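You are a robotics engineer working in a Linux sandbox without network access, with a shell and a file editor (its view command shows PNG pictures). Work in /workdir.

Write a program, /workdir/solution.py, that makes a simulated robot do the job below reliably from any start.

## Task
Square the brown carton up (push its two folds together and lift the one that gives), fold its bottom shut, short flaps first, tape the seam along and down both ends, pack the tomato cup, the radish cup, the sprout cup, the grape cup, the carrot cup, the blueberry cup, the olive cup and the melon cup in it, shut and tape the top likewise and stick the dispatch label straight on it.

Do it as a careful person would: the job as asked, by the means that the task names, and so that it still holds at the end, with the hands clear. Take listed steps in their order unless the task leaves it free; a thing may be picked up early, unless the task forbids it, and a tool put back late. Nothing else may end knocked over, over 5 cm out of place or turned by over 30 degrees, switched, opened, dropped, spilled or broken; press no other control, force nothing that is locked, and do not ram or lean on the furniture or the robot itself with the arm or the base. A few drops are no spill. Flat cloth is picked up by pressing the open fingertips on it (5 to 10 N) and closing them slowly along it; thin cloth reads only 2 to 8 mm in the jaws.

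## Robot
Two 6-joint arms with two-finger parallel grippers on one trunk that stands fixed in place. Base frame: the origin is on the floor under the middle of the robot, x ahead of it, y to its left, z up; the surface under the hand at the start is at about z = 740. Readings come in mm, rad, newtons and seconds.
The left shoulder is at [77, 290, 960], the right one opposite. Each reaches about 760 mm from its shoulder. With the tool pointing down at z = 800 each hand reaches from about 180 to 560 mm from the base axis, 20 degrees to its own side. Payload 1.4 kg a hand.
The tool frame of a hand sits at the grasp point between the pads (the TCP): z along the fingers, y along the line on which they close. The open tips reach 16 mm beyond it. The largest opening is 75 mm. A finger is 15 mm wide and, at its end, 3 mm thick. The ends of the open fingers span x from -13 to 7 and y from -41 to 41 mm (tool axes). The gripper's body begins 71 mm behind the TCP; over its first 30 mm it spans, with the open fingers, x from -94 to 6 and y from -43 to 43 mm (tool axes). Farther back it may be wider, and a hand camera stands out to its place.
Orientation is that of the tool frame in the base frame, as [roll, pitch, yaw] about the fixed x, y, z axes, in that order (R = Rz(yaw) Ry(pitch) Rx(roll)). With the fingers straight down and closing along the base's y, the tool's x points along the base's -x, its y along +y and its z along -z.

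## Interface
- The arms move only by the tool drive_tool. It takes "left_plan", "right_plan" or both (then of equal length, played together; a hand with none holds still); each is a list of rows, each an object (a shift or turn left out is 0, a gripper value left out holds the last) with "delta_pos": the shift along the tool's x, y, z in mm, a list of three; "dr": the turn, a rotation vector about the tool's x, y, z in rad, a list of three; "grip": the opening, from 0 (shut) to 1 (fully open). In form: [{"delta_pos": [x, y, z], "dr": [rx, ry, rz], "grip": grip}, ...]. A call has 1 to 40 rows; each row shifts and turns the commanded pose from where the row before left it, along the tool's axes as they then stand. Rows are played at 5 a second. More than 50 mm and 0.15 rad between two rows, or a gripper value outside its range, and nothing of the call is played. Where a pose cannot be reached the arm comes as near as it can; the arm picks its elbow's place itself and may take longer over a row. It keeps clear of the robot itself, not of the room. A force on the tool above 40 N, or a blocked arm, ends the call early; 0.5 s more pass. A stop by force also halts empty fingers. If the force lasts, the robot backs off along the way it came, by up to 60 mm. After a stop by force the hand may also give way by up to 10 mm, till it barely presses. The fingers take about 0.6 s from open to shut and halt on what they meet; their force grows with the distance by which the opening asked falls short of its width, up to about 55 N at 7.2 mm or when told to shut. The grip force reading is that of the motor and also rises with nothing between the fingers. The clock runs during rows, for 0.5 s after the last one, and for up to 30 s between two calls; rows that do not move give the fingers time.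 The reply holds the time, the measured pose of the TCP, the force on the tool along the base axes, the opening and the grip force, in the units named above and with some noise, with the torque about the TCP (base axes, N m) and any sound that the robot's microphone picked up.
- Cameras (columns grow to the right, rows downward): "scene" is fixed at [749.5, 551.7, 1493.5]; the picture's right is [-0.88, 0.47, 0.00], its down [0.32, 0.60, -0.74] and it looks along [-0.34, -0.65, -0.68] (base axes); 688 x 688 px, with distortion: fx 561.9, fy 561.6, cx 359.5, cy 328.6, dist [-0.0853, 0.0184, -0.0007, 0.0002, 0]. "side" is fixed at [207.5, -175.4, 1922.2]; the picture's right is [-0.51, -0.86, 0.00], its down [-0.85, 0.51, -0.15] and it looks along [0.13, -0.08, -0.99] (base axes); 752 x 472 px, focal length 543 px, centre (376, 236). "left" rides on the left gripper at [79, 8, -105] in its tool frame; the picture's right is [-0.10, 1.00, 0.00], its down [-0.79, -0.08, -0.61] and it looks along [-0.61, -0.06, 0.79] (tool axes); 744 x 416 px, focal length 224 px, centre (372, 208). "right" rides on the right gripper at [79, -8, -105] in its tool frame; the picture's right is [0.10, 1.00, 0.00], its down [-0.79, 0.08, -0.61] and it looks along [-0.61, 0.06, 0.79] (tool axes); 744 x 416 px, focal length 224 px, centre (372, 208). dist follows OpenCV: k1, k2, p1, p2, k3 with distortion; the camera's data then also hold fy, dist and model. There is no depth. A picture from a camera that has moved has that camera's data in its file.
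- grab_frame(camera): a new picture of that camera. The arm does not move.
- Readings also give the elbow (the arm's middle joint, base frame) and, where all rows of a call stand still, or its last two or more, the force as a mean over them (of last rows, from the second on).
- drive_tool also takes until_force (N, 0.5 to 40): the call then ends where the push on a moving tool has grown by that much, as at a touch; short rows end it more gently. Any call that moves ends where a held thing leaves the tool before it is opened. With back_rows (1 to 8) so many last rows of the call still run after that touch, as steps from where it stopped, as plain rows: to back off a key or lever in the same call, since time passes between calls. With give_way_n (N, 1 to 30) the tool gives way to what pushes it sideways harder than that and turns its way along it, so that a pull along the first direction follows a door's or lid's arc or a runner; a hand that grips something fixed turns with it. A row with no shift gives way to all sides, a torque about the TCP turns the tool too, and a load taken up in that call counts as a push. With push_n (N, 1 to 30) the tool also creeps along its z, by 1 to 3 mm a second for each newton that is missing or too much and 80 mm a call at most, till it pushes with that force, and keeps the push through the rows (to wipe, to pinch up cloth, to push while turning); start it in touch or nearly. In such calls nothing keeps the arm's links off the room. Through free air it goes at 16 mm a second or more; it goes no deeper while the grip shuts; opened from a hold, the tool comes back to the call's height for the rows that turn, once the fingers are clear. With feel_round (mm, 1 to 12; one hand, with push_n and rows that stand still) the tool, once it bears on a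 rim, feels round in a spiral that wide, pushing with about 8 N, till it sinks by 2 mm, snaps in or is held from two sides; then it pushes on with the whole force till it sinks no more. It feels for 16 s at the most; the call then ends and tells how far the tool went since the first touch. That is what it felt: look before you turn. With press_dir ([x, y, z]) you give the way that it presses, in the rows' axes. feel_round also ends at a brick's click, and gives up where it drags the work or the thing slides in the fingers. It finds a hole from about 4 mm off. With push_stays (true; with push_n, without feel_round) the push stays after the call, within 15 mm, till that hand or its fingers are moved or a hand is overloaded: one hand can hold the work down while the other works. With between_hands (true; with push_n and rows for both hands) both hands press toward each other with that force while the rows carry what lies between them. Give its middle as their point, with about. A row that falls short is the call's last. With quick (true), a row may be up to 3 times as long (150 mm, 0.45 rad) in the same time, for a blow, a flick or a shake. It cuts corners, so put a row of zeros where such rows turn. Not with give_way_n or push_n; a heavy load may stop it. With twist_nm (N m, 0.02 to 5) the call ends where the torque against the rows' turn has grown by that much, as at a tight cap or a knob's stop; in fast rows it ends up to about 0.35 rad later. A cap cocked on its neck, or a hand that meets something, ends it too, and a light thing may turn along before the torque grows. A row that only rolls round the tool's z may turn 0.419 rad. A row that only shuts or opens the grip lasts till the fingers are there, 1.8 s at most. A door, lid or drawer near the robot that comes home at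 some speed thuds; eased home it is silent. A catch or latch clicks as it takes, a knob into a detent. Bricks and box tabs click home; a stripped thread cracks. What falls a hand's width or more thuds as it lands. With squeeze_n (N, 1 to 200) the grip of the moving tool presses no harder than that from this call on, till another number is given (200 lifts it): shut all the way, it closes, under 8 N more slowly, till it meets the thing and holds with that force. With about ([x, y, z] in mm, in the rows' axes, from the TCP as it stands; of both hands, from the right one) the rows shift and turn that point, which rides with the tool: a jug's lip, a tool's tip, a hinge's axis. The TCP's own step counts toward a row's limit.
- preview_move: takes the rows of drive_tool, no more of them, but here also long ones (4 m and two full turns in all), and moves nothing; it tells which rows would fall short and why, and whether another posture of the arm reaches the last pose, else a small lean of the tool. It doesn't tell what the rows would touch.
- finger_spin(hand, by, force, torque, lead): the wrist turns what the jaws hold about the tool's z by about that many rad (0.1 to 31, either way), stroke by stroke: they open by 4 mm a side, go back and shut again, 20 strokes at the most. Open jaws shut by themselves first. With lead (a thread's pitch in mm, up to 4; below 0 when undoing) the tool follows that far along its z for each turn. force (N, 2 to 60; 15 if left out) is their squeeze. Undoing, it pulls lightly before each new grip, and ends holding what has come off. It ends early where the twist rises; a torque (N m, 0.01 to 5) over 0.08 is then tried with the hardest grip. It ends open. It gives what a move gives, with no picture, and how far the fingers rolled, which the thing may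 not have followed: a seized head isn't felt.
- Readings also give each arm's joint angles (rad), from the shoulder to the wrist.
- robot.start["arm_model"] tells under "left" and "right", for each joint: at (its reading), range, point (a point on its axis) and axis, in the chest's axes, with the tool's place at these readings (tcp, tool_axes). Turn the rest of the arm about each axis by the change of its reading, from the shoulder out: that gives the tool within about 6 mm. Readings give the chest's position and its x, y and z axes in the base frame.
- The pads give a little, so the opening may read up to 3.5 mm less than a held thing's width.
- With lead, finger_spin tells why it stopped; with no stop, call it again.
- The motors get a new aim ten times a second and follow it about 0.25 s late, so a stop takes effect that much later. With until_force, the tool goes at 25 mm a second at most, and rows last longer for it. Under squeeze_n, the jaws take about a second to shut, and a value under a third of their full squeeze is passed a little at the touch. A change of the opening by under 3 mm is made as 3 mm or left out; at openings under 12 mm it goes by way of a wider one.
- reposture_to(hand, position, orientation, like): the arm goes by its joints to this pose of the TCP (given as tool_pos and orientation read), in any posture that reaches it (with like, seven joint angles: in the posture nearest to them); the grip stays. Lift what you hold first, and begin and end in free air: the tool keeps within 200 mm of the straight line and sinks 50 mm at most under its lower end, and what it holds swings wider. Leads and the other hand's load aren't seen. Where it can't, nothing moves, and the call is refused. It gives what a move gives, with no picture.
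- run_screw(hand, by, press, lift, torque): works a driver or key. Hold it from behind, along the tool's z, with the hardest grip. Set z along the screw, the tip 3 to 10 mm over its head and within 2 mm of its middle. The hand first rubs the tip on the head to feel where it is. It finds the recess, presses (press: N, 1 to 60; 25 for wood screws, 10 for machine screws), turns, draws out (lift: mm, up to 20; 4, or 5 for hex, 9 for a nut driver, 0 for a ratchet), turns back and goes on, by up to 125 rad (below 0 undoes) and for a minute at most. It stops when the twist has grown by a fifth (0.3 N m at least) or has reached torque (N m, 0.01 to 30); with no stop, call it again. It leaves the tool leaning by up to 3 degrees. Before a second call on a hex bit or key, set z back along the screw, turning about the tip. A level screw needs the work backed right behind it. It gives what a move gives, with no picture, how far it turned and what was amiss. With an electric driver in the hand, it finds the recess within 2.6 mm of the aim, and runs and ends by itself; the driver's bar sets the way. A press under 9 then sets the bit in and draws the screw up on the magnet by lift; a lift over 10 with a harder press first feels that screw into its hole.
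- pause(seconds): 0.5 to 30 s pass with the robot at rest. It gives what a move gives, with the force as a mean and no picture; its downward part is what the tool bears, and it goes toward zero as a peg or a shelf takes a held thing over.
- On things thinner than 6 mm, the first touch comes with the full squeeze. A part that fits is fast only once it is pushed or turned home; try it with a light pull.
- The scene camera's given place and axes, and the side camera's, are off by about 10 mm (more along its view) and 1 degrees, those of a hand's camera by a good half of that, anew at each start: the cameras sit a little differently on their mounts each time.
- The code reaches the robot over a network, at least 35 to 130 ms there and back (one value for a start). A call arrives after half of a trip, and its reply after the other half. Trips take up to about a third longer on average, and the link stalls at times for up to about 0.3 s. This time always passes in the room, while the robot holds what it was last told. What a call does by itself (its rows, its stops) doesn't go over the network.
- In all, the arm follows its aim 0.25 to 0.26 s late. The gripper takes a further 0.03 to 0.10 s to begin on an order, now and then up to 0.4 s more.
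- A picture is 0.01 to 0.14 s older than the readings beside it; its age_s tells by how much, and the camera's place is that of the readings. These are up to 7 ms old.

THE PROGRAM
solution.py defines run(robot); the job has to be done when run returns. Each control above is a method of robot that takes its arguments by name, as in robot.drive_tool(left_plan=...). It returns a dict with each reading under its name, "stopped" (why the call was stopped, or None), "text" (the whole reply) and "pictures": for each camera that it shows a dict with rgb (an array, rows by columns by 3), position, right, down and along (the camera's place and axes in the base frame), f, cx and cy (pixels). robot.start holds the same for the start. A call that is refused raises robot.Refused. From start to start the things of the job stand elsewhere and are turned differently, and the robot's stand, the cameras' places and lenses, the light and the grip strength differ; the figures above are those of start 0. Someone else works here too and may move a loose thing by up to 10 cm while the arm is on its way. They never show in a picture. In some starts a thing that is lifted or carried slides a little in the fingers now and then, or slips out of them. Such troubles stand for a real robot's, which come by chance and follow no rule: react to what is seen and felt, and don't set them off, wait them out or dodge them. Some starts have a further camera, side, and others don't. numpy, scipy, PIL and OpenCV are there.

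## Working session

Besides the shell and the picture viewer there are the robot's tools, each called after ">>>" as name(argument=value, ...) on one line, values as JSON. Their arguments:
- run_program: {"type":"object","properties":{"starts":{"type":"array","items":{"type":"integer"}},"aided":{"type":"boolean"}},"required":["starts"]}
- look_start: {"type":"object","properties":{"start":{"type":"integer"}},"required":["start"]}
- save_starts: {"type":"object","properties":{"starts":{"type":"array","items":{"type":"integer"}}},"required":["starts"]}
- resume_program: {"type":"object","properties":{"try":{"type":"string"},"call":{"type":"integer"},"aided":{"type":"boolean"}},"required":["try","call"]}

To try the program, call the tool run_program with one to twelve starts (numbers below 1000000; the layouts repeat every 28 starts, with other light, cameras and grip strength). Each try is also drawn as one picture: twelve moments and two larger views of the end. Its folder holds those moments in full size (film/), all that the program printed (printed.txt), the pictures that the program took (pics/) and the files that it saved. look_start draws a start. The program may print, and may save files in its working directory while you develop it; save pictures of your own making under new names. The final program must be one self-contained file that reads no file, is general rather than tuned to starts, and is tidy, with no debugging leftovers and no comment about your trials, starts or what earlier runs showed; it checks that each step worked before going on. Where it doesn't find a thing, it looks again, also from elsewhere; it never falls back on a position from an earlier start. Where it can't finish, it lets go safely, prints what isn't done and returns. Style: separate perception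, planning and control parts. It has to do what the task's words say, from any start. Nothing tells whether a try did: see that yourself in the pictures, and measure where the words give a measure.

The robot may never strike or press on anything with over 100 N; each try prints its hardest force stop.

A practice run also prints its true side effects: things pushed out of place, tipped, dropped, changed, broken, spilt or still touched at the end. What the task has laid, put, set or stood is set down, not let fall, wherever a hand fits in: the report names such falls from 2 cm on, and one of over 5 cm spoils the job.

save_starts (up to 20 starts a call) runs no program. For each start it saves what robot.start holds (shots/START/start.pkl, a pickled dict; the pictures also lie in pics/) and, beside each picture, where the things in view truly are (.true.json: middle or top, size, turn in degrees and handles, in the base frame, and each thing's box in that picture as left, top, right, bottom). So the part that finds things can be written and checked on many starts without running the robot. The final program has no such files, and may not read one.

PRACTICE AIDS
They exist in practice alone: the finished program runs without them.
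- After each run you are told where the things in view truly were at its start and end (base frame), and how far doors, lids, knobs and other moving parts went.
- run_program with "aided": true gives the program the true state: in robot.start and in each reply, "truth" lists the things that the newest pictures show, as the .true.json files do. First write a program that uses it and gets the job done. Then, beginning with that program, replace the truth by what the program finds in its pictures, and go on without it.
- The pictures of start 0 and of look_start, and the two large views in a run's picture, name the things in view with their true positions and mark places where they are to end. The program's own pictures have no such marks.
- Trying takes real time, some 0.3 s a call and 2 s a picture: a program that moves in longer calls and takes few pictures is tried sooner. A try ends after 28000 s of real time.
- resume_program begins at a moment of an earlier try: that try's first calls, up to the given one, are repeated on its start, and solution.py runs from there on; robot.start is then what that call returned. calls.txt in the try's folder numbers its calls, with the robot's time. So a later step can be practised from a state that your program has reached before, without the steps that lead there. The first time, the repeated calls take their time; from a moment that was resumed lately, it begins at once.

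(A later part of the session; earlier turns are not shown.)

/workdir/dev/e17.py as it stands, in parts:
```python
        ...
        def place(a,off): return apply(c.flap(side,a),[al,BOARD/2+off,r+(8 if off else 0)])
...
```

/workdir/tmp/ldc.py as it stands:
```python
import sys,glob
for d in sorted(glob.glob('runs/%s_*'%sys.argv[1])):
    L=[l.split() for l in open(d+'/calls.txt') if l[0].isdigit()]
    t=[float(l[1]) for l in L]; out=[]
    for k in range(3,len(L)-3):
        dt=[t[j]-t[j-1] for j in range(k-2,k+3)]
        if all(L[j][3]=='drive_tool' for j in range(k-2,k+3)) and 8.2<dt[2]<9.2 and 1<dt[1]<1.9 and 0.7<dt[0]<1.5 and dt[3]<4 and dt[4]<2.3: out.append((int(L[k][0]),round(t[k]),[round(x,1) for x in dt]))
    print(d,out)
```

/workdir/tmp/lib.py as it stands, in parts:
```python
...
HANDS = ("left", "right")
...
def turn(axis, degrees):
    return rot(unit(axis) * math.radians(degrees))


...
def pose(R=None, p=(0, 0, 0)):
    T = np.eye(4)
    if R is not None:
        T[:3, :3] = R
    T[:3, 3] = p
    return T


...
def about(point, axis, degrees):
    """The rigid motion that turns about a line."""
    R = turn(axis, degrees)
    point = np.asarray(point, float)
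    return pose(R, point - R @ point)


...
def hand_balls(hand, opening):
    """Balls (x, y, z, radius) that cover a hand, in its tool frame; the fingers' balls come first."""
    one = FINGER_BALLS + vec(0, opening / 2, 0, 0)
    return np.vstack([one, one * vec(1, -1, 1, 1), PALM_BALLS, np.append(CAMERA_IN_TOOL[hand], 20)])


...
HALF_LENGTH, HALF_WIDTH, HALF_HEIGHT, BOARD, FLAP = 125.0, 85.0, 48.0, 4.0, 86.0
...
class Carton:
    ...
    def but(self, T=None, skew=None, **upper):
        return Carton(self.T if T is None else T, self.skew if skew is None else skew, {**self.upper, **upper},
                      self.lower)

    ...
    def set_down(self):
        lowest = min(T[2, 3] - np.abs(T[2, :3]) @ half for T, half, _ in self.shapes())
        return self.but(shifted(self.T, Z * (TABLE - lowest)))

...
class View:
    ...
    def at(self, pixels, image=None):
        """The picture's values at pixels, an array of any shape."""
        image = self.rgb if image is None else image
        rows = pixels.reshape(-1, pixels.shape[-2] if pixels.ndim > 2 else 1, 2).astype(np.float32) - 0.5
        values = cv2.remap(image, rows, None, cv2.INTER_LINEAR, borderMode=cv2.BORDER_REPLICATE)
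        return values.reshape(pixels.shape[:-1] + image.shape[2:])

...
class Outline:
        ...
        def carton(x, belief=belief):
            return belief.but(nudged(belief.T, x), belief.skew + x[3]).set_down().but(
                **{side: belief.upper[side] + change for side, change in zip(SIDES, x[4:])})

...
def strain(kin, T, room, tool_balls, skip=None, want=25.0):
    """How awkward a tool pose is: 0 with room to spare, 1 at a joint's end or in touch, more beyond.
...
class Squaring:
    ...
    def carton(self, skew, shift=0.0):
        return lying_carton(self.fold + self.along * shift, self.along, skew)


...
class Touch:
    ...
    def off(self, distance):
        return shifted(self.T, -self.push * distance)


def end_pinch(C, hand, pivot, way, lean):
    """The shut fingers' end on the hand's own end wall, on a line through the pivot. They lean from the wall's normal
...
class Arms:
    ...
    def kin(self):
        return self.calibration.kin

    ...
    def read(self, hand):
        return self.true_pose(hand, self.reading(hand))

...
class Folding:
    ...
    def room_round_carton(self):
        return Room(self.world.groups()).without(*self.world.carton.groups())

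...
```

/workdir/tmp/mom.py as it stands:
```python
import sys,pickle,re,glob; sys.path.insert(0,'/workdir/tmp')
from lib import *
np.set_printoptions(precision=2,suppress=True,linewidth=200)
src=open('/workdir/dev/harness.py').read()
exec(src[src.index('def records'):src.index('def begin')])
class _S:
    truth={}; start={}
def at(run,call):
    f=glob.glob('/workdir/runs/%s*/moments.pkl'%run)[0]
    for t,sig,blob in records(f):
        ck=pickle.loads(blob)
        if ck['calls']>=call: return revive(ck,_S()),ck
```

View /workdir/tmp/m.png

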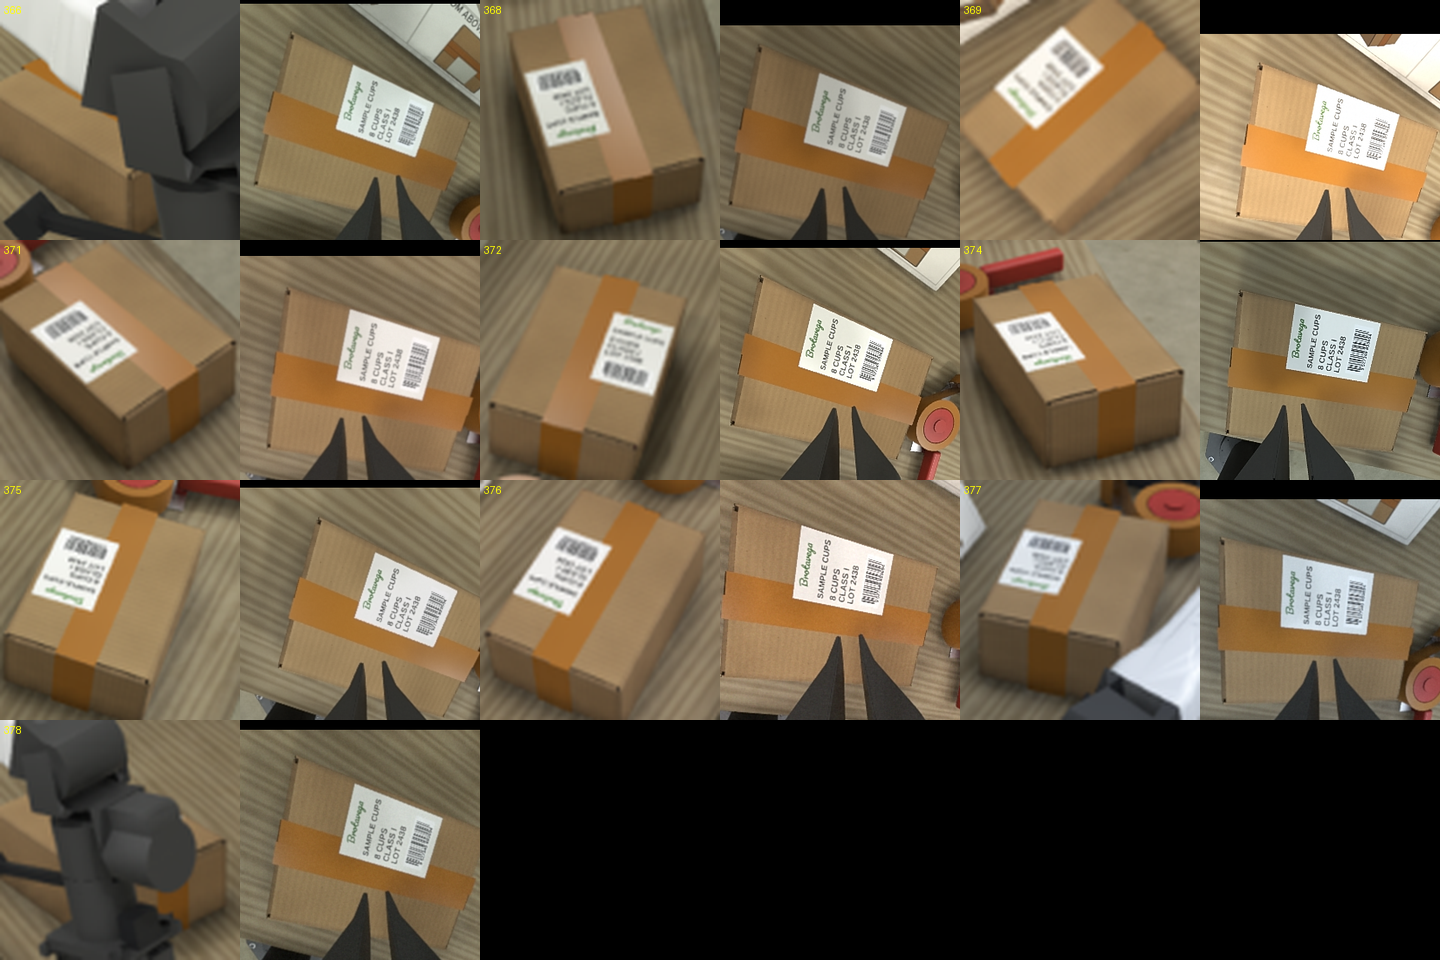

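>>> run_program(starts=[379,380,381,382,383,384,385,386,387,388,389,390], aided=false)

```text
start 379: the program ran to its end; ended at 615 s after 296 calls; force stops 6, the hardest at 57 N; side effects: cup gun is still touched; picture: runs/148_start379/film.png
truly, at the start (base frame, mm): brown carton middle [335.0, 65.0, 742.0], turned -90.0 degrees; tomato cup middle [210.0, 257.0, 770.0], turned -166.0 degrees; brown carton inside top [293.0, 65.0, 828.0], turned -90.0 degrees; radish cup middle [232.0, -537.0, 770.0], turned 105.0 degrees; sprout cup middle [507.0, 318.0, 770.0], turned 67.0 degrees; grape cup middle [289.0, 430.0, 770.0], turned -174.0 degrees; carrot cup middle [409.0, 332.0, 770.0], turned -100.0 degrees; blueberry cup middle [403.0, 414.0, 770.0], turned -122.0 degrees; olive cup middle [525.0, 83.0, 770.0], turned -17.0 degrees; melon cup middle [622.0, 256.0, 770.0], turned 123.0 degrees; dispatch label middle [410.0, -475.0, 815.0], turned -90.0 degrees; brown carton back bottom flap middle [244.0, -105.0, 752.0], turned to 0.0 degrees (shut 90.0, open 0.0); brown carton back wall middle [335.0, -105.0, 752.0], turned to 178.0 degrees (shut 90.0, open 0.0); brown carton front bottom flap middle [244.0, 65.0, 742.0], turned to 0.0 degrees (shut 90.0, open 0.0); brown carton left bottom flap middle [248.0, 105.0, 749.0], turned to 0.0 degrees (shut 90.0, open 0.0); brown carton left wall middle [335.0, 105.0, 749.0], turned to 2.0 degrees (shut 90.0, open 0.0)
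truly, at the end (base frame, mm): brown carton middle [316.0, -95.0, 874.0], turned -90.0 degrees; tomato cup middle [210.0, 257.0, 770.0], turned -166.0 degrees; brown carton inside top [403.0, -95.0, 916.0], turned -90.0 degrees; radish cup middle [574.0, -427.0, 770.0], turned 161.0 degrees; sprout cup middle [507.0, 318.0, 770.0], turned 67.0 degrees; grape cup middle [289.0, 430.0, 770.0], turned -174.0 degrees; carrot cup middle [409.0, 332.0, 770.0], turned -100.0 degrees; blueberry cup middle [403.0, 414.0, 770.0], turned -122.0 degrees; olive cup middle [301.0, 276.0, 770.0], turned -28.0 degrees; melon cup middle [622.0, 256.0, 770.0], turned 123.0 degrees; dispatch label middle [410.0, -475.0, 815.0], turned -90.0 degrees; red tape gun middle [101.0, -528.0, 949.0], turned 105.0 degrees; label feeder middle [436.0, -475.0, 777.0], turned -90.0 degrees; key fob middle [205.0, -895.0, 748.0], turned -78.0 degrees
truly, parts that move: brown carton back bottom flap turns from 90 (shut) to 0 (open) degrees: 0 at the start, -10.3 to 90.5 on the way, 53.3 at the end; brown carton back wall turns from 90 (shut) to 0 (open) degrees: 178 at the start, 45 to 178 on the way, 88.7 at the end; brown carton front bottom flap turns from 90 (shut) to 0 (open) degrees: 0 at the start, -2.1 to 90.7 on the way, 53.5 at the end; brown carton left bottom flap turns from 90 (shut) to 0 (open) degrees: 0 at the start, 0 to 158.4 on the way, 96.3 at the end; brown carton left wall turns from 90 (shut) to 0 (open) degrees: 2 at the start, 2 to 118.1 on the way, 91.3 at the end; brown carton left top flap turns from 90 (shut) to 0 (open) degrees: 0 at the start, 0 to 3.8 on the way, 3.8 at the end; brown carton front top flap turns from 90 (shut) to 0 (open) degrees: 0 at the start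, 0 to 0 on the way, 0 at the end; brown carton back top flap turns from 90 (shut) to 0 (open) degrees: 0 at the start, 0 to 0 on the way, 0 at the end
Trouble: the tape gun has slid in the fingers
Stopped: there is no place to set down what the hands hold. Not done: shut and tape its bottom, turn it over, pack the cups, shut and tape its top, put the tape gun back, stick the label on.

start 380: the program ran to its end; ended at 1934 s after 955 calls; force stops 0; side effects: none; picture: runs/148_start380/film.png
truly, at the start (base frame, mm): brown carton middle [335.0, -35.0, 742.0], turned -90.0 degrees; tomato cup middle [234.0, 191.0, 770.0], turned -75.0 degrees; brown carton inside top [293.0, -35.0, 828.0], turned -90.0 degrees; radish cup middle [234.0, -674.0, 770.0], turned -62.0 degrees; sprout cup middle [435.0, 326.0, 770.0], turned 154.0 degrees; grape cup middle [421.0, 229.0, 770.0], turned -76.0 degrees; carrot cup middle [538.0, 279.0, 770.0], turned 117.0 degrees; blueberry cup middle [226.0, 279.0, 770.0], turned -151.0 degrees; olive cup middle [408.0, 150.0, 770.0], turned -178.0 degrees; melon cup middle [510.0, 84.0, 770.0], turned 76.0 degrees; dispatch label middle [410.0, -575.0, 815.0], turned -90.0 degrees; brown carton back wall middle [335.0, -205.0, 752.0], turned to 178.0 degrees (shut 90.0, open 0.0); brown carton left wall middle [335.0, 5.0, 749.0], turned to 2.0 degrees (shut 90.0, open 0.0); brown carton front bottom flap middle [244.0, -35.0, 742.0], turned to 0.0 degrees (shut 90.0, open 0.0); brown carton back bottom flap middle [244.0, -205.0, 752.0], turned to 0.0 degrees (shut 90.0, open 0.0); brown carton left bottom flap middle [248.0, 5.0, 749.0], turned to 0.0 degrees (shut 90.0, open 0.0)
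truly, at the end (base frame, mm): brown carton middle [518.0, -77.0, 790.0], turned -83.0 degrees; dispatch label middle [478.0, -79.0, 840.0], turned 7.0 degrees; red tape gun middle [351.0, -442.0, 769.0], turned 10.0 degrees; label feeder middle [436.0, -575.0, 777.0], turned -90.0 degrees
truly, parts that move: brown carton back wall turns from 90 (shut) to 0 (open) degrees: 178 at the start, 45 to 178 on the way, 89.3 at the end; brown carton left wall turns from 90 (shut) to 0 (open) degrees: 2 at the start, 2 to 118.6 on the way, 90.7 at the end; brown carton front bottom flap turns from 90 (shut) to 0 (open) degrees: 0 at the start, -2 to 90.6 on the way, 90 at the end; brown carton back bottom flap turns from 90 (shut) to 0 (open) degrees: 0 at the start, -8.9 to 90.4 on the way, 90 at the end; brown carton left bottom flap turns from 90 (shut) to 0 (open) degrees: 0 at the start, 0 to 156 on the way, 89.7 at the end; brown carton right bottom flap turns from 90 (shut) to 0 (open) degrees: -0 at the start, -0 to 154.5 on the way, 89.7 at the end; brown carton right wall turns from 90 (shut) to 0 (open) degrees: 2 at the start, 2 to 135 on the way, 90.7 at the end; brown carton left top flap turns from 90 (shut) to 0 (open) degrees: 0 at the start, -1.5 to 107.3 on the way, 89.8 at the end

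start 381: the program ran to its end; ended at 1093 s after 504 calls; force stops 0; side effects: none; picture: runs/148_start381/film.png
truly, at the start (base frame, mm): brown carton middle [370.0, -5.0, 742.0], turned -84.0 degrees; tomato cup middle [309.0, 455.0, 770.0], turned 44.0 degrees; brown carton inside top [329.0, -9.0, 828.0], turned -84.0 degrees; radish cup middle [303.0, -566.0, 770.0], turned -124.0 degrees; sprout cup middle [557.0, 353.0, 770.0], turned -6.0 degrees; grape cup middle [248.0, 221.0, 770.0], turned -58.0 degrees; carrot cup middle [409.0, 181.0, 770.0], turned -104.0 degrees; blueberry cup middle [561.0, 116.0, 770.0], turned -153.0 degrees; olive cup middle [477.0, 364.0, 770.0], turned -18.0 degrees; melon cup middle [640.0, 226.0, 770.0], turned -135.0 degrees; dispatch label middle [469.0, -556.0, 815.0], turned -65.0 degrees; red tape gun middle [354.0, -391.0, 769.0], turned 10.0 degrees; brown carton right bottom flap middle [306.0, -223.0, 745.0], turned to -0.0 degrees (shut 90.0, open 0.0); label feeder middle [493.0, -545.0, 777.0], turned -65.0 degrees; brown carton back bottom flap middle [298.0, -184.0, 752.0], turned to 0.0 degrees (shut 90.0, open 0.0); brown carton back wall middle [389.0, -174.0, 752.0], turned to 178.0 degrees (shut 90.0, open 0.0)
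truly, at the end (base frame, mm): brown carton middle [595.0, -68.0, 874.0], turned 93.0 degrees; tomato cup middle [309.0, 455.0, 770.0], turned 44.0 degrees; brown carton inside top [509.0, -72.0, 916.0], turned 93.0 degrees; radish cup middle [303.0, -566.0, 770.0], turned -124.0 degrees; sprout cup middle [557.0, 353.0, 770.0], turned -6.0 degrees; grape cup middle [249.0, 251.0, 770.0], turned -50.0 degrees; carrot cup middle [350.0, 299.0, 770.0], turned -69.0 degrees; blueberry cup middle [475.0, 250.0, 770.0], turned -140.0 degrees; olive cup middle [477.0, 364.0, 770.0], turned -18.0 degrees; melon cup middle [640.0, 226.0, 770.0], turned -135.0 degrees; dispatch label middle [469.0, -556.0, 815.0], turned -65.0 degrees; red tape gun middle [288.0, -442.0, 769.0], turned 27.0 degrees; label feeder middle [493.0, -545.0, 777.0], turned -65.0 degrees
truly, parts that move: brown carton right bottom flap turns from 90 (shut) to 0 (open) degrees: -0 at the start, -0 to 157 on the way, 94.3 at the end; brown carton back bottom flap turns from 90 (shut) to 0 (open) degrees: 0 at the start, -9.5 to 90.3 on the way, 89.8 at the end; brown carton back wall turns from 90 (shut) to 0 (open) degrees: 178 at the start, 45 to 178 on the way, 87.9 at the end; brown carton left wall turns from 90 (shut) to 0 (open) degrees: 2 at the start, 2 to 118.6 on the way, 92.1 at the end; brown carton left bottom flap turns from 90 (shut) to 0 (open) degrees: 0 at the start, 0 to 151.6 on the way, 91 at the end; brown carton left top flap turns from 90 (shut) to 0 (open) degrees: 0 at the start, 0 to 3.4 on the way, 1 at the end; brown carton front bottom flap turns from 90 (shut) to 0 (open) degrees: 0 at the start, -5.3 to 90.6 on the way, 90 at the end; brown carton front top flap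 turns from 90 (shut) to 0 (open) degrees: 0 at the start, -1.4 to 1.9 on the way, -0.8 at the end
Stopped: the carton does not turn as it should. Not done: turn it over, pack the cups, shut and tape its top, put the tape gun back, stick the label on.

start 382: the program ran to its end; ended at 1840 s after 900 calls; force stops 0; side effects: none; picture: runs/148_start382/film.png
truly, at the start (base frame, mm): brown carton middle [462.0, 56.0, 742.0], turned -74.0 degrees; tomato cup middle [362.0, 299.0, 770.0], turned -41.0 degrees; brown carton inside top [422.0, 45.0, 828.0], turned -74.0 degrees; radish cup middle [415.0, -525.0, 770.0], turned -127.0 degrees; sprout cup middle [702.0, 201.0, 770.0], turned 4.0 degrees; grape cup middle [732.0, 293.0, 770.0], turned -109.0 degrees; carrot cup middle [450.0, 278.0, 770.0], turned 97.0 degrees; blueberry cup middle [346.0, 421.0, 770.0], turned 170.0 degrees; olive cup middle [524.0, 346.0, 770.0], turned -179.0 degrees; melon cup middle [573.0, 510.0, 770.0], turned -83.0 degrees; dispatch label middle [615.0, -490.0, 815.0], turned -100.0 degrees; brown carton left bottom flap middle [367.0, 71.0, 749.0], turned to 0.0 degrees (shut 90.0, open 0.0); brown carton left wall middle [452.0, 95.0, 749.0], turned to 2.0 degrees (shut 90.0, open 0.0); brown carton front bottom flap middle [375.0, 32.0, 742.0], turned to 0.0 degrees (shut 90.0, open 0.0); brown carton back bottom flap middle [421.0, -132.0, 752.0], turned to 0.0 degrees (shut 90.0, open 0.0); brown carton left top flap middle [536.0, 119.0, 749.0], turned to 0.0 degrees (shut 90.0, open 0.0)
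truly, at the end (base frame, mm): brown carton middle [509.0, -77.0, 790.0], turned -83.0 degrees; dispatch label middle [469.0, -82.0, 840.0], turned 8.0 degrees
truly, parts that move: brown carton left bottom flap turns from 90 (shut) to 0 (open) degrees: 0 at the start, 0 to 155 on the way, 89.7 at the end; brown carton left wall turns from 90 (shut) to 0 (open) degrees: 2 at the start, 2 to 119.3 on the way, 89.8 at the end; brown carton front bottom flap turns from 90 (shut) to 0 (open) degrees: 0 at the start, -1.9 to 90.5 on the way, 90 at the end; brown carton back bottom flap turns from 90 (shut) to 0 (open) degrees: 0 at the start, -8.2 to 90.4 on the way, 90 at the end; brown carton left top flap turns from 90 (shut) to 0 (open) degrees: 0 at the start, -0.6 to 107.3 on the way, 89.7 at the end; brown carton right bottom flap turns from 90 (shut) to 0 (open) degrees: -0 at the start, -0 to 154.7 on the way, 89.7 at the end; brown carton front top flap turns from 90 (shut) to 0 (open) degrees: 0 at the start, 0 to 90.3 on the way, 90 at the end; brown carton back wall turns from 90 (shut) to 0 (open) degrees: 178 at the start, 45 to 178 on the way, 90.2 at the end

start 383: the program ran to its end; ended at 984 s after 433 calls; force stops 0; side effects: none; picture: runs/148_start383/film.png
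truly, at the start (base frame, mm): brown carton middle [485.0, -85.0, 742.0], turned -90.0 degrees; tomato cup middle [602.0, 113.0, 770.0], turned -149.0 degrees; brown carton inside top [443.0, -85.0, 828.0], turned -90.0 degrees; radish cup middle [377.0, -674.0, 770.0], turned -130.0 degrees; sprout cup middle [460.0, 218.0, 770.0], turned 165.0 degrees; grape cup middle [488.0, 302.0, 770.0], turned -94.0 degrees; carrot cup middle [642.0, 240.0, 770.0], turned 48.0 degrees; blueberry cup middle [493.0, 108.0, 770.0], turned 110.0 degrees; olive cup middle [704.0, -5.0, 770.0], turned -159.0 degrees; melon cup middle [549.0, 203.0, 770.0], turned -158.0 degrees; dispatch label middle [560.0, -625.0, 815.0], turned -90.0 degrees; brown carton back bottom flap middle [394.0, -255.0, 752.0], turned to 0.0 degrees (shut 90.0, open 0.0); brown carton right bottom flap middle [398.0, -295.0, 745.0], turned to -0.0 degrees (shut 90.0, open 0.0); brown carton front bottom flap middle [394.0, -85.0, 742.0], turned to 0.0 degrees (shut 90.0, open 0.0); brown carton back wall middle [485.0, -255.0, 752.0], turned to 178.0 degrees (shut 90.0, open 0.0); brown carton left bottom flap middle [398.0, -45.0, 749.0], turned to 0.0 degrees (shut 90.0, open 0.0)
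truly, at the end (base frame, mm): brown carton middle [564.0, -117.0, 785.0], turned 117.0 degrees; tomato cup middle [372.0, 300.0, 770.0], turned -130.0 degrees; brown carton inside top [650.0, -73.0, 783.0], turned 117.0 degrees; radish cup middle [377.0, -674.0, 770.0], turned -130.0 degrees; sprout cup middle [425.0, 377.0, 770.0], turned 144.0 degrees; grape cup middle [488.0, 302.0, 770.0], turned -94.0 degrees; carrot cup middle [642.0, 240.0, 770.0], turned 48.0 degrees; blueberry cup middle [550.0, 376.0, 770.0], turned 143.0 degrees; olive cup middle [707.0, -4.0, 770.0], turned -160.0 degrees; melon cup middle [623.0, 330.0, 770.0], turned -174.0 degrees; dispatch label middle [560.0, -625.0, 815.0], turned -90.0 degrees; red tape gun middle [411.0, -517.0, 769.0], turned 31.0 degrees
truly, parts that move: brown carton back bottom flap turns from 90 (shut) to 0 (open) degrees: 0 at the start, -9.2 to 90.4 on the way, 90.3 at the end; brown carton right bottom flap turns from 90 (shut) to 0 (open) degrees: -0 at the start, -0 to 155.1 on the way, 91 at the end; brown carton front bottom flap turns from 90 (shut) to 0 (open) degrees: 0 at the start, -5.4 to 90.5 on the way, 90.2 at the end; brown carton back wall turns from 90 (shut) to 0 (open) degrees: 178 at the start, 45 to 178 on the way, 88.1 at the end; brown carton left bottom flap turns from 90 (shut) to 0 (open) degrees: 0 at the start, 0 to 155.2 on the way, 90.8 at the end; brown carton left wall turns from 90 (shut) to 0 (open) degrees: 2 at the start, 2 to 118.2 on the way, 91.9 at the end; brown carton left top flap turns from 90 (shut) to 0 (open) degrees: 0 at the start, 0 to 3.5 on the way, 1.4 at the end; brown carton front top flap turns from 90 (shut) to 0 (open) degrees: 0 at the start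, 0 to 1 on the way, 0.7 at the end
Stopped: the carton is not as it should be. Not done: turn it over, pack the cups, shut and tape its top, put the tape gun back, stick the label on.

start 384: the program ran to its end; ended at 1873 s after 952 calls; force stops 0; side effects: none; picture: runs/148_start384/film.png
truly, at the start (base frame, mm): brown carton middle [364.0, 47.0, 742.0], turned -71.0 degrees; tomato cup middle [302.0, 237.0, 770.0], turned 98.0 degrees; brown carton inside top [325.0, 34.0, 828.0], turned -71.0 degrees; radish cup middle [332.0, -509.0, 770.0], turned 20.0 degrees; sprout cup middle [446.0, 266.0, 770.0], turned 139.0 degrees; grape cup middle [337.0, 349.0, 770.0], turned 22.0 degrees; carrot cup middle [577.0, 193.0, 770.0], turned -90.0 degrees; blueberry cup middle [625.0, 396.0, 770.0], turned -69.0 degrees; olive cup middle [337.0, 487.0, 770.0], turned -91.0 degrees; melon cup middle [745.0, 262.0, 770.0], turned -105.0 degrees; dispatch label middle [452.0, -494.0, 815.0], turned -115.0 degrees; brown carton back bottom flap middle [333.0, -143.0, 752.0], turned to 0.0 degrees (shut 90.0, open 0.0); brown carton front bottom flap middle [278.0, 18.0, 742.0], turned to 0.0 degrees (shut 90.0, open 0.0); brown carton right bottom flap middle [349.0, -180.0, 745.0], turned to -0.0 degrees (shut 90.0, open 0.0); brown carton left bottom flap middle [269.0, 57.0, 749.0], turned to 0.0 degrees (shut 90.0, open 0.0); brown carton back wall middle [419.0, -114.0, 752.0], turned to 178.0 degrees (shut 90.0, open 0.0)
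truly, at the end (base frame, mm): brown carton middle [508.0, -76.0, 790.0], turned -83.0 degrees; dispatch label middle [468.0, -76.0, 840.0], turned 8.0 degrees; label feeder middle [476.0, -505.0, 777.0], turned -115.0 degrees; key fob middle [255.0, -895.0, 748.0], turned -78.0 degrees; red tape gun middle [403.0, -341.0, 769.0], turned 10.0 degrees
truly, parts that move: brown carton back bottom flap turns from 90 (shut) to 0 (open) degrees: 0 at the start, -9.3 to 90.4 on the way, 90 at the end; brown carton front bottom flap turns from 90 (shut) to 0 (open) degrees: 0 at the start, -1.7 to 90.5 on the way, 90.1 at the end; brown carton right bottom flap turns from 90 (shut) to 0 (open) degrees: -0 at the start, -0 to 151.2 on the way, 89.7 at the end; brown carton left bottom flap turns from 90 (shut) to 0 (open) degrees: 0 at the start, 0 to 157.4 on the way, 89.7 at the end; brown carton back wall turns from 90 (shut) to 0 (open) degrees: 178 at the start, 45 to 178 on the way, 89.1 at the end; brown carton left wall turns from 90 (shut) to 0 (open) degrees: 2 at the start, 2 to 121 on the way, 90.9 at the end; brown carton left top flap turns from 90 (shut) to 0 (open) degrees: 0 at the start, -0.4 to 107.2 on the way, 89.7 at the end; brown carton front top flap turns from 90 (shut) to 0 (open) degrees: 0 at the start, 0 to 90.3 on the way, 90 at the end

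start 385: the program ran to its end; ended at 1928 s after 934 calls; force stops 0; side effects: none; picture: runs/148_start385/film.png
truly, at the start (base frame, mm): brown carton middle [435.0, 65.0, 742.0], turned -90.0 degrees; tomato cup middle [369.0, 246.0, 770.0], turned -172.0 degrees; brown carton inside top [393.0, 65.0, 828.0], turned -90.0 degrees; radish cup middle [381.0, -570.0, 770.0], turned 136.0 degrees; sprout cup middle [560.0, 420.0, 770.0], turned 32.0 degrees; grape cup middle [393.0, 396.0, 770.0], turned -129.0 degrees; carrot cup middle [303.0, 345.0, 770.0], turned 8.0 degrees; blueberry cup middle [504.0, 262.0, 770.0], turned 127.0 degrees; olive cup middle [667.0, 7.0, 770.0], turned 102.0 degrees; melon cup middle [783.0, 349.0, 770.0], turned 123.0 degrees; dispatch label middle [510.0, -475.0, 815.0], turned -90.0 degrees; brown carton back bottom flap middle [344.0, -105.0, 752.0], turned to 0.0 degrees (shut 90.0, open 0.0); brown carton back wall middle [435.0, -105.0, 752.0], turned to 178.0 degrees (shut 90.0, open 0.0); brown carton left bottom flap middle [348.0, 105.0, 749.0], turned to 0.0 degrees (shut 90.0, open 0.0); brown carton front bottom flap middle [344.0, 65.0, 742.0], turned to 0.0 degrees (shut 90.0, open 0.0); brown carton left wall middle [435.0, 105.0, 749.0], turned to 2.0 degrees (shut 90.0, open 0.0)
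truly, at the end (base frame, mm): brown carton middle [522.0, -84.0, 790.0], turned -86.0 degrees; dispatch label middle [481.0, -88.0, 840.0], turned 4.0 degrees; key fob middle [305.0, -895.0, 748.0], turned -78.0 degrees
truly, parts that move: brown carton back bottom flap turns from 90 (shut) to 0 (open) degrees: 0 at the start, -9.6 to 90.5 on the way, 90 at the end; brown carton back wall turns from 90 (shut) to 0 (open) degrees: 178 at the start, 45 to 178 on the way, 89.1 at the end; brown carton left bottom flap turns from 90 (shut) to 0 (open) degrees: 0 at the start, 0 to 157.1 on the way, 89.7 at the end; brown carton front bottom flap turns from 90 (shut) to 0 (open) degrees: 0 at the start, -4.3 to 90.5 on the way, 90 at the end; brown carton left wall turns from 90 (shut) to 0 (open) degrees: 2 at the start, 2 to 119 on the way, 90.9 at the end; brown carton back top flap turns from 90 (shut) to 0 (open) degrees: 0 at the start, -3.4 to 90.3 on the way, 90 at the end; brown carton left top flap turns from 90 (shut) to 0 (open) degrees: 0 at the start, -0.7 to 107.3 on the way, 89.7 at the end; brown carton front top flap turns from 90 (shut) to 0 (open) degrees: 0 at the start, 0 to 90.3 on the way, 90 at the end
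Trouble: the tape gun has slipped out of the right hand

start 386: the program ran to its end; ended at 1836 s after 905 calls; force stops 0; side effects: none; picture: runs/148_start386/film.png
truly, at the start (base frame, mm): brown carton middle [393.0, 63.0, 742.0], turned -86.0 degrees; tomato cup middle [442.0, 456.0, 770.0], turned 161.0 degrees; brown carton inside top [351.0, 60.0, 828.0], turned -86.0 degrees; radish cup middle [458.0, -539.0, 770.0], turned -125.0 degrees; sprout cup middle [308.0, 353.0, 770.0], turned -139.0 degrees; grape cup middle [743.0, 318.0, 770.0], turned -127.0 degrees; carrot cup middle [571.0, 315.0, 770.0], turned -84.0 degrees; blueberry cup middle [494.0, 286.0, 770.0], turned -88.0 degrees; olive cup middle [412.0, 361.0, 770.0], turned -63.0 degrees; melon cup middle [525.0, 440.0, 770.0], turned -104.0 degrees; dispatch label middle [584.0, -497.0, 815.0], turned -110.0 degrees; brown carton back bottom flap middle [314.0, -113.0, 752.0], turned to 0.0 degrees (shut 90.0, open 0.0); brown carton right bottom flap middle [321.0, -153.0, 745.0], turned to -0.0 degrees (shut 90.0, open 0.0); brown carton front bottom flap middle [302.0, 57.0, 742.0], turned to 0.0 degrees (shut 90.0, open 0.0); brown carton back wall middle [406.0, -106.0, 752.0], turned to 178.0 degrees (shut 90.0, open 0.0); brown carton left bottom flap middle [303.0, 97.0, 749.0], turned to 0.0 degrees (shut 90.0, open 0.0)
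truly, at the end (base frame, mm): brown carton middle [516.0, -80.0, 790.0], turned -84.0 degrees; dispatch label middle [476.0, -80.0, 840.0], turned 6.0 degrees; key fob middle [305.0, -895.0, 748.0], turned -78.0 degrees
truly, parts that move: brown carton back bottom flap turns from 90 (shut) to 0 (open) degrees: 0 at the start, -8.5 to 90.4 on the way, 90 at the end; brown carton right bottom flap turns from 90 (shut) to 0 (open) degrees: -0 at the start, -0 to 155.4 on the way, 89.7 at the end; brown carton front bottom flap turns from 90 (shut) to 0 (open) degrees: 0 at the start, -1.7 to 90.5 on the way, 90 at the end; brown carton back wall turns from 90 (shut) to 0 (open) degrees: 178 at the start, 45 to 178 on the way, 89 at the end; brown carton left bottom flap turns from 90 (shut) to 0 (open) degrees: 0 at the start, 0 to 152.5 on the way, 89.7 at the end; brown carton left wall turns from 90 (shut) to 0 (open) degrees: 2 at the start, 2 to 120.6 on the way, 91 at the end; brown carton left top flap turns from 90 (shut) to 0 (open) degrees: 0 at the start, 0 to 107.3 on the way, 89.8 at the end; brown carton front top flap turns from 90 (shut) to 0 (open) degrees: 0 at the start, 0 to 90.3 on the way, 90.1 at the end

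start 387: the program ran to its end; ended at 1900 s after 944 calls; force stops 0; side effects: none; picture: runs/148_start387/film.png
truly, at the start (base frame, mm): brown carton middle [338.0, -48.0, 742.0], turned -83.0 degrees; tomato cup middle [307.0, 193.0, 770.0], turned 90.0 degrees; brown carton inside top [296.0, -52.0, 828.0], turned -83.0 degrees; radish cup middle [206.0, -649.0, 770.0], turned 16.0 degrees; sprout cup middle [483.0, 360.0, 770.0], turned 57.0 degrees; grape cup middle [220.0, 172.0, 770.0], turned -34.0 degrees; carrot cup middle [482.0, 240.0, 770.0], turned 78.0 degrees; blueberry cup middle [354.0, 340.0, 770.0], turned -123.0 degrees; olive cup middle [547.0, 95.0, 770.0], turned -92.0 degrees; melon cup middle [657.0, 271.0, 770.0], turned 111.0 degrees; dispatch label middle [366.0, -620.0, 815.0], turned -94.0 degrees; brown carton left bottom flap middle [246.0, -18.0, 749.0], turned to 0.0 degrees (shut 90.0, open 0.0); brown carton front bottom flap middle [247.0, -58.0, 742.0], turned to 0.0 degrees (shut 90.0, open 0.0); brown carton left wall middle [333.0, -8.0, 749.0], turned to 2.0 degrees (shut 90.0, open 0.0); brown carton back bottom flap middle [266.0, -227.0, 752.0], turned to 0.0 degrees (shut 90.0, open 0.0); brown carton back wall middle [357.0, -216.0, 752.0], turned to 178.0 degrees (shut 90.0, open 0.0)
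truly, at the end (base frame, mm): brown carton middle [510.0, -76.0, 790.0], turned -82.0 degrees; dispatch label middle [473.0, -81.0, 840.0], turned 8.0 degrees; label feeder middle [392.0, -622.0, 777.0], turned -94.0 degrees; red tape gun middle [351.0, -439.0, 769.0], turned 10.0 degrees
truly, parts that move: brown carton left bottom flap turns from 90 (shut) to 0 (open) degrees: 0 at the start, 0 to 153 on the way, 89.7 at the end; brown carton front bottom flap turns from 90 (shut) to 0 (open) degrees: 0 at the start, 0 to 90.4 on the way, 90 at the end; brown carton left wall turns from 90 (shut) to 0 (open) degrees: 2 at the start, 2 to 118.9 on the way, 90.4 at the end; brown carton back bottom flap turns from 90 (shut) to 0 (open) degrees: 0 at the start, -8.8 to 90.3 on the way, 90 at the end; brown carton back wall turns from 90 (shut) to 0 (open) degrees: 178 at the start, 45 to 178 on the way, 89.6 at the end; brown carton right bottom flap turns from 90 (shut) to 0 (open) degrees: -0 at the start, -0 to 153.2 on the way, 89.7 at the end; brown carton left top flap turns from 90 (shut) to 0 (open) degrees: 0 at the start, -1.1 to 107.3 on the way, 89.7 at the end; brown carton front top flap turns from 90 (shut) to 0 (open) degrees: 0 at the start, 0 to 90.3 on the way, 90 at the end

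start 388: the program ran to its end; ended at 1866 s after 908 calls; force stops 0; side effects: none; picture: runs/148_start388/film.png
truly, at the start (base frame, mm): brown carton middle [407.0, 47.0, 742.0], turned -60.0 degrees; tomato cup middle [353.0, 432.0, 770.0], turned 45.0 degrees; brown carton inside top [371.0, 27.0, 828.0], turned -60.0 degrees; radish cup middle [468.0, -488.0, 770.0], turned -143.0 degrees; sprout cup middle [564.0, 212.0, 770.0], turned 168.0 degrees; grape cup middle [337.0, 255.0, 770.0], turned 166.0 degrees; carrot cup middle [431.0, 304.0, 770.0], turned 104.0 degrees; blueberry cup middle [467.0, 401.0, 770.0], turned -117.0 degrees; olive cup middle [641.0, 322.0, 770.0], turned 132.0 degrees; melon cup middle [672.0, 421.0, 770.0], turned 118.0 degrees; dispatch label middle [618.0, -502.0, 815.0], turned -82.0 degrees; brown carton left bottom flap middle [311.0, 39.0, 749.0], turned to 0.0 degrees (shut 90.0, open 0.0); brown carton front bottom flap middle [328.0, 2.0, 742.0], turned to 0.0 degrees (shut 90.0, open 0.0); brown carton left wall middle [387.0, 82.0, 749.0], turned to 2.0 degrees (shut 90.0, open 0.0); brown carton back bottom flap middle [412.0, -145.0, 752.0], turned to 0.0 degrees (shut 90.0, open 0.0); brown carton back wall middle [491.0, -100.0, 752.0], turned to 178.0 degrees (shut 90.0, open 0.0)
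truly, at the end (base frame, mm): brown carton middle [511.0, -79.0, 790.0], turned -83.0 degrees; dispatch label middle [472.0, -82.0, 840.0], turned 8.0 degrees; key fob middle [305.0, -895.0, 748.0], turned -78.0 degrees
truly, parts that move: brown carton left bottom flap turns from 90 (shut) to 0 (open) degrees: 0 at the start, 0 to 151 on the way, 89.7 at the end; brown carton front bottom flap turns from 90 (shut) to 0 (open) degrees: 0 at the start, -5.1 to 90.6 on the way, 90 at the end; brown carton left wall turns from 90 (shut) to 0 (open) degrees: 2 at the start, 2 to 121.4 on the way, 90.8 at the end; brown carton back bottom flap turns from 90 (shut) to 0 (open) degrees: 0 at the start, -8.3 to 90.3 on the way, 90 at the end; brown carton back wall turns from 90 (shut) to 0 (open) degrees: 178 at the start, 45 to 178 on the way, 89.2 at the end; brown carton left top flap turns from 90 (shut) to 0 (open) degrees: 0 at the start, -1.3 to 107.3 on the way, 89.8 at the end; brown carton front top flap turns from 90 (shut) to 0 (open) degrees: 0 at the start, 0 to 90.3 on the way, 90 at the end; brown carton right bottom flap turns from 90 (shut) to 0 (open) degrees: -0 at the start, -0 to 159.2 on the way, 89.7 at the end

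start 389: the program ran to its end; ended at 2078 s after 1012 calls; force stops 0; side effects: none; picture: runs/148_start389/film.png
truly, at the start (base frame, mm): brown carton middle [335.0, 65.0, 742.0], turned -90.0 degrees; tomato cup middle [381.0, 431.0, 770.0], turned 19.0 degrees; brown carton inside top [293.0, 65.0, 828.0], turned -90.0 degrees; radish cup middle [293.0, -537.0, 770.0], turned -82.0 degrees; sprout cup middle [617.0, 391.0, 770.0], turned 42.0 degrees; grape cup middle [260.0, 422.0, 770.0], turned -88.0 degrees; carrot cup middle [526.0, 4.0, 770.0], turned -138.0 degrees; blueberry cup middle [301.0, 349.0, 770.0], turned 2.0 degrees; olive cup middle [518.0, 248.0, 770.0], turned 38.0 degrees; melon cup middle [528.0, 404.0, 770.0], turned -70.0 degrees; dispatch label middle [410.0, -475.0, 815.0], turned -90.0 degrees; red tape gun middle [354.0, -341.0, 769.0], turned 10.0 degrees; label feeder middle [436.0, -475.0, 777.0], turned -90.0 degrees; brown carton right wall middle [335.0, -145.0, 745.0], turned to 2.0 degrees (shut 90.0, open 0.0); brown carton right bottom flap middle [248.0, -145.0, 745.0], turned to -0.0 degrees (shut 90.0, open 0.0); brown carton right top flap middle [422.0, -145.0, 745.0], turned to -0.0 degrees (shut 90.0, open 0.0)
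truly, at the end (base frame, mm): brown carton middle [521.0, -77.0, 790.0], turned -88.0 degrees; dispatch label middle [481.0, -78.0, 840.0], turned 2.0 degrees; label feeder middle [436.0, -475.0, 777.0], turned -90.0 degrees; red tape gun middle [358.0, -341.0, 769.0], turned 10.0 degrees; key fob middle [205.0, -895.0, 748.0], turned -78.0 degrees
truly, parts that move: brown carton right wall turns from 90 (shut) to 0 (open) degrees: 2 at the start, 2 to 135 on the way, 90.7 at the end; brown carton right bottom flap turns from 90 (shut) to 0 (open) degrees: -0 at the start, -0 to 150.5 on the way, 89.7 at the end; brown carton right top flap turns from 90 (shut) to 0 (open) degrees: -0 at the start, -1.5 to 112.8 on the way, 89.7 at the end; brown carton left wall turns from 90 (shut) to 0 (open) degrees: 2 at the start, 2 to 117.9 on the way, 90.7 at the end; brown carton left bottom flap turns from 90 (shut) to 0 (open) degrees: 0 at the start, 0 to 160.2 on the way, 89.7 at the end; brown carton left top flap turns from 90 (shut) to 0 (open) degrees: 0 at the start, -0.5 to 107.4 on the way, 89.7 at the end; brown carton front bottom flap turns from 90 (shut) to 0 (open) degrees: 0 at the start, -6.1 to 90.6 on the way, 90 at the end; brown carton front top flap turns from 90 (shut) to 0 (open) degrees: 0 at the start, -0.5 to 90.3 on the way, 90 at the end

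start 390: the program ran to its end; ended at 1377 s after 646 calls; force stops 0; side effects: none; picture: runs/148_start390/film.png
truly, at the start (base frame, mm): tomato cup middle [415.0, 186.0, 770.0], turned 2.0 degrees; brown carton inside top [297.0, 20.0, 828.0], turned -111.0 degrees; radish cup middle [327.0, -589.0, 770.0], turned 31.0 degrees; sprout cup middle [417.0, 373.0, 770.0], turned 96.0 degrees; grape cup middle [256.0, 277.0, 770.0], turned 133.0 degrees; carrot cup middle [501.0, 181.0, 770.0], turned 66.0 degrees; blueberry cup middle [386.0, 267.0, 770.0], turned 89.0 degrees; olive cup middle [534.0, 261.0, 770.0], turned -84.0 degrees; melon cup middle [507.0, -96.0, 770.0], turned -18.0 degrees; dispatch label middle [444.0, -560.0, 815.0], turned -101.0 degrees; brown carton back wall middle [275.0, -154.0, 752.0], turned to 178.0 degrees (shut 90.0, open 0.0); brown carton back top flap middle [360.0, -187.0, 752.0], turned to 0.0 degrees (shut 90.0, open 0.0); brown carton right wall middle [261.0, -192.0, 745.0], turned to 2.0 degrees (shut 90.0, open 0.0); brown carton left bottom flap middle [269.0, 73.0, 749.0], turned to 0.0 degrees (shut 90.0, open 0.0); brown carton right top flap middle [342.0, -223.0, 745.0], turned to -0.0 degrees (shut 90.0, open 0.0); brown carton back bottom flap middle [190.0, -121.0, 752.0], turned to 0.0 degrees (shut 90.0, open 0.0)
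truly, at the end (base frame, mm): brown carton middle [593.0, -69.0, 874.0], turned 94.0 degrees; tomato cup middle [324.0, 351.0, 770.0], turned 31.0 degrees; brown carton inside top [506.0, -75.0, 916.0], turned 94.0 degrees; radish cup middle [327.0, -589.0, 770.0], turned 31.0 degrees; sprout cup middle [417.0, 373.0, 770.0], turned 96.0 degrees; grape cup middle [256.0, 277.0, 770.0], turned 133.0 degrees; carrot cup middle [351.0, 451.0, 770.0], turned 78.0 degrees; blueberry cup middle [386.0, 267.0, 770.0], turned 89.0 degrees; olive cup middle [534.0, 261.0, 770.0], turned -84.0 degrees; melon cup middle [502.0, 350.0, 770.0], turned 35.0 degrees; dispatch label middle [444.0, -560.0, 815.0], turned -101.0 degrees; red tape gun middle [308.0, -432.0, 769.0], turned 34.0 degrees; label feeder middle [469.0, -565.0, 777.0], turned -101.0 degrees
truly, parts that move: brown carton back wall turns from 90 (shut) to 0 (open) degrees: 178 at the start, 45 to 178 on the way, 89.5 at the end; brown carton back top flap turns from 90 (shut) to 0 (open) degrees: 0 at the start, 0 to 0 on the way, 0 at the end; brown carton right wall turns from 90 (shut) to 0 (open) degrees: 2 at the start, 2 to 135 on the way, 90.5 at the end; brown carton left bottom flap turns from 90 (shut) to 0 (open) degrees: 0 at the start, 0 to 148.8 on the way, 90.2 at the end; brown carton right top flap turns from 90 (shut) to 0 (open) degrees: -0 at the start, -0 to 1.4 on the way, 1.2 at the end; brown carton back bottom flap turns from 90 (shut) to 0 (open) degrees: 0 at the start, -10 to 90.6 on the way, 90 at the end; brown carton front top flap turns from 90 (shut) to 0 (open) degrees: 0 at the start, 0 to 0.7 on the way, 0.7 at the end; brown carton left wall turns from 90 (shut) to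 0 (open) degrees: 2 at the start, 2 to 122.2 on the way, 90.5 at the end
Trouble: the tape gun does not stay in the fingers
Stopped: the carton does not turn as it should. Not done: turn it over, pack the cups, shut and tape its top, put the tape gun back, stick the label on.
```

```bash
cd /workdir; cat src/*.py > tmp/lib.py; cat > tmp/ld3.py <<'EOF'
exec(open('tmp/mom.py').read())
job,ck=at('144_start373',367); f=job.folding; goal=job.site @ pose(turn(X, -90), Y * 40); carton=job.world.carton; room=f.room_round_carton()
last = carton.but(goal).set_down().T
tilted = [last @ about([0, HALF_WIDTH + BOARD, -HALF_HEIGHT - FLAP], X, angle) for angle in (45, 30, 15, 0)]
path = [carton.T, tilted[0], tilted[-1]]
ways=range(-30,151,15); print(list(ways))
for hand in HANDS:
  for C in path:
    row=[]
    for w in ways:
        t=end_pinch(C,hand,[0,-58,-10],w,18)
        row.append(max(strain(job.arms.kin[hand],T,room,hand_balls(hand,0))[0] for T in (t.T,t.off(20 if C is not path[1] else 0))))
    print(hand[0],t.place.round(),' '.join('%.1f'%v for v in row))
EOF
python3 tmp/ld3.py; python3 tmp/ldc.py 148 | cut -c1-200
```

```text
[-30, -15, 0, 15, 30, 45, 60, 75, 90, 105, 120, 135, 150]
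l [338.  45. 864.] 3.8 3.3 2.8 2.2 1.6 1.0 1.2 1.6 2.0 2.4 2.7 3.1 3.5
l [295.  43. 932.] 3.4 2.8 2.2 1.5 0.8 0.8 1.3 1.7 2.0 2.4 2.8 3.2 3.6
l [435.  48. 887.] 2.6 2.0 1.4 0.7 0.2 0.5 0.8 1.1 1.3 1.5 1.6 1.6 1.4
r [ 356. -213.  864.] 3.6 3.1 1.6 0.7 0.5 0.3 0.3 0.4 0.5 0.7 0.8 1.2 1.5
r [ 304. -215.  932.] 3.1 2.6 1.5 0.6 0.4 0.2 0.0 0.1 0.4 0.6 0.9 1.1 1.4
r [ 444. -210.  887.] 5.4 5.1 1.6 0.8 0.6 0.4 0.2 0.3 0.7 1.1 1.5 1.9 2.3
runs/148_start379 []
runs/148_start380 [(404, 843, [1.0, 1.2, 8.6, 1.5, 1.4])]
runs/148_start381 [(404, 861, [1.0, 1.2, 8.6, 1.4, 1.5]), (434, 932, [1.0, 1.3, 8.6, 1.4, 1.4]), (464, 997, [1.0, 1.4, 8.6, 1.1, 1.6]), (494, 1062, [0.9, 1.4, 8.6, 1.2, 1.7])]
runs/148_start382 [(390, 812, [1.0, 1.2, 8.6, 1.4, 1.3])]
runs/148_start383 [(417, 898, [1.0, 1.3, 8.7, 1.5, 1.4])]
runs/148_start384 [(395, 816, [1.0, 1.1, 8.6, 1.4, 1.3])]
runs/148_start385 [(364, 784, [1.0, 1.2, 8.8, 1.8, 1.4])]
runs/148_start386 [(360, 762, [1.0, 1.2, 8.7, 1.4, 1.4])]
runs/148_start387 [(392, 822, [1.0, 1.1, 8.6, 1.2, 1.6])]
runs/148_start388 [(377, 815, [1.0, 1.2, 8.6, 1.8, 1.4])]
runs/148_start389 [(405, 848, [1.2, 1.3, 8.7, 1.3, 1.4])]
runs/148_start390 [(561, 1141, [1.0, 1.2, 8.6, 1.5, 1.4]), (586, 1210, [1.0, 1.1, 8.6, 1.4, 1.3]), (611, 1279, [1.0, 1.3, 8.6, 1.4, 1.6]), (636, 1348, [1.0, 1.4, 8.6, 1.3, 1.6])]
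```

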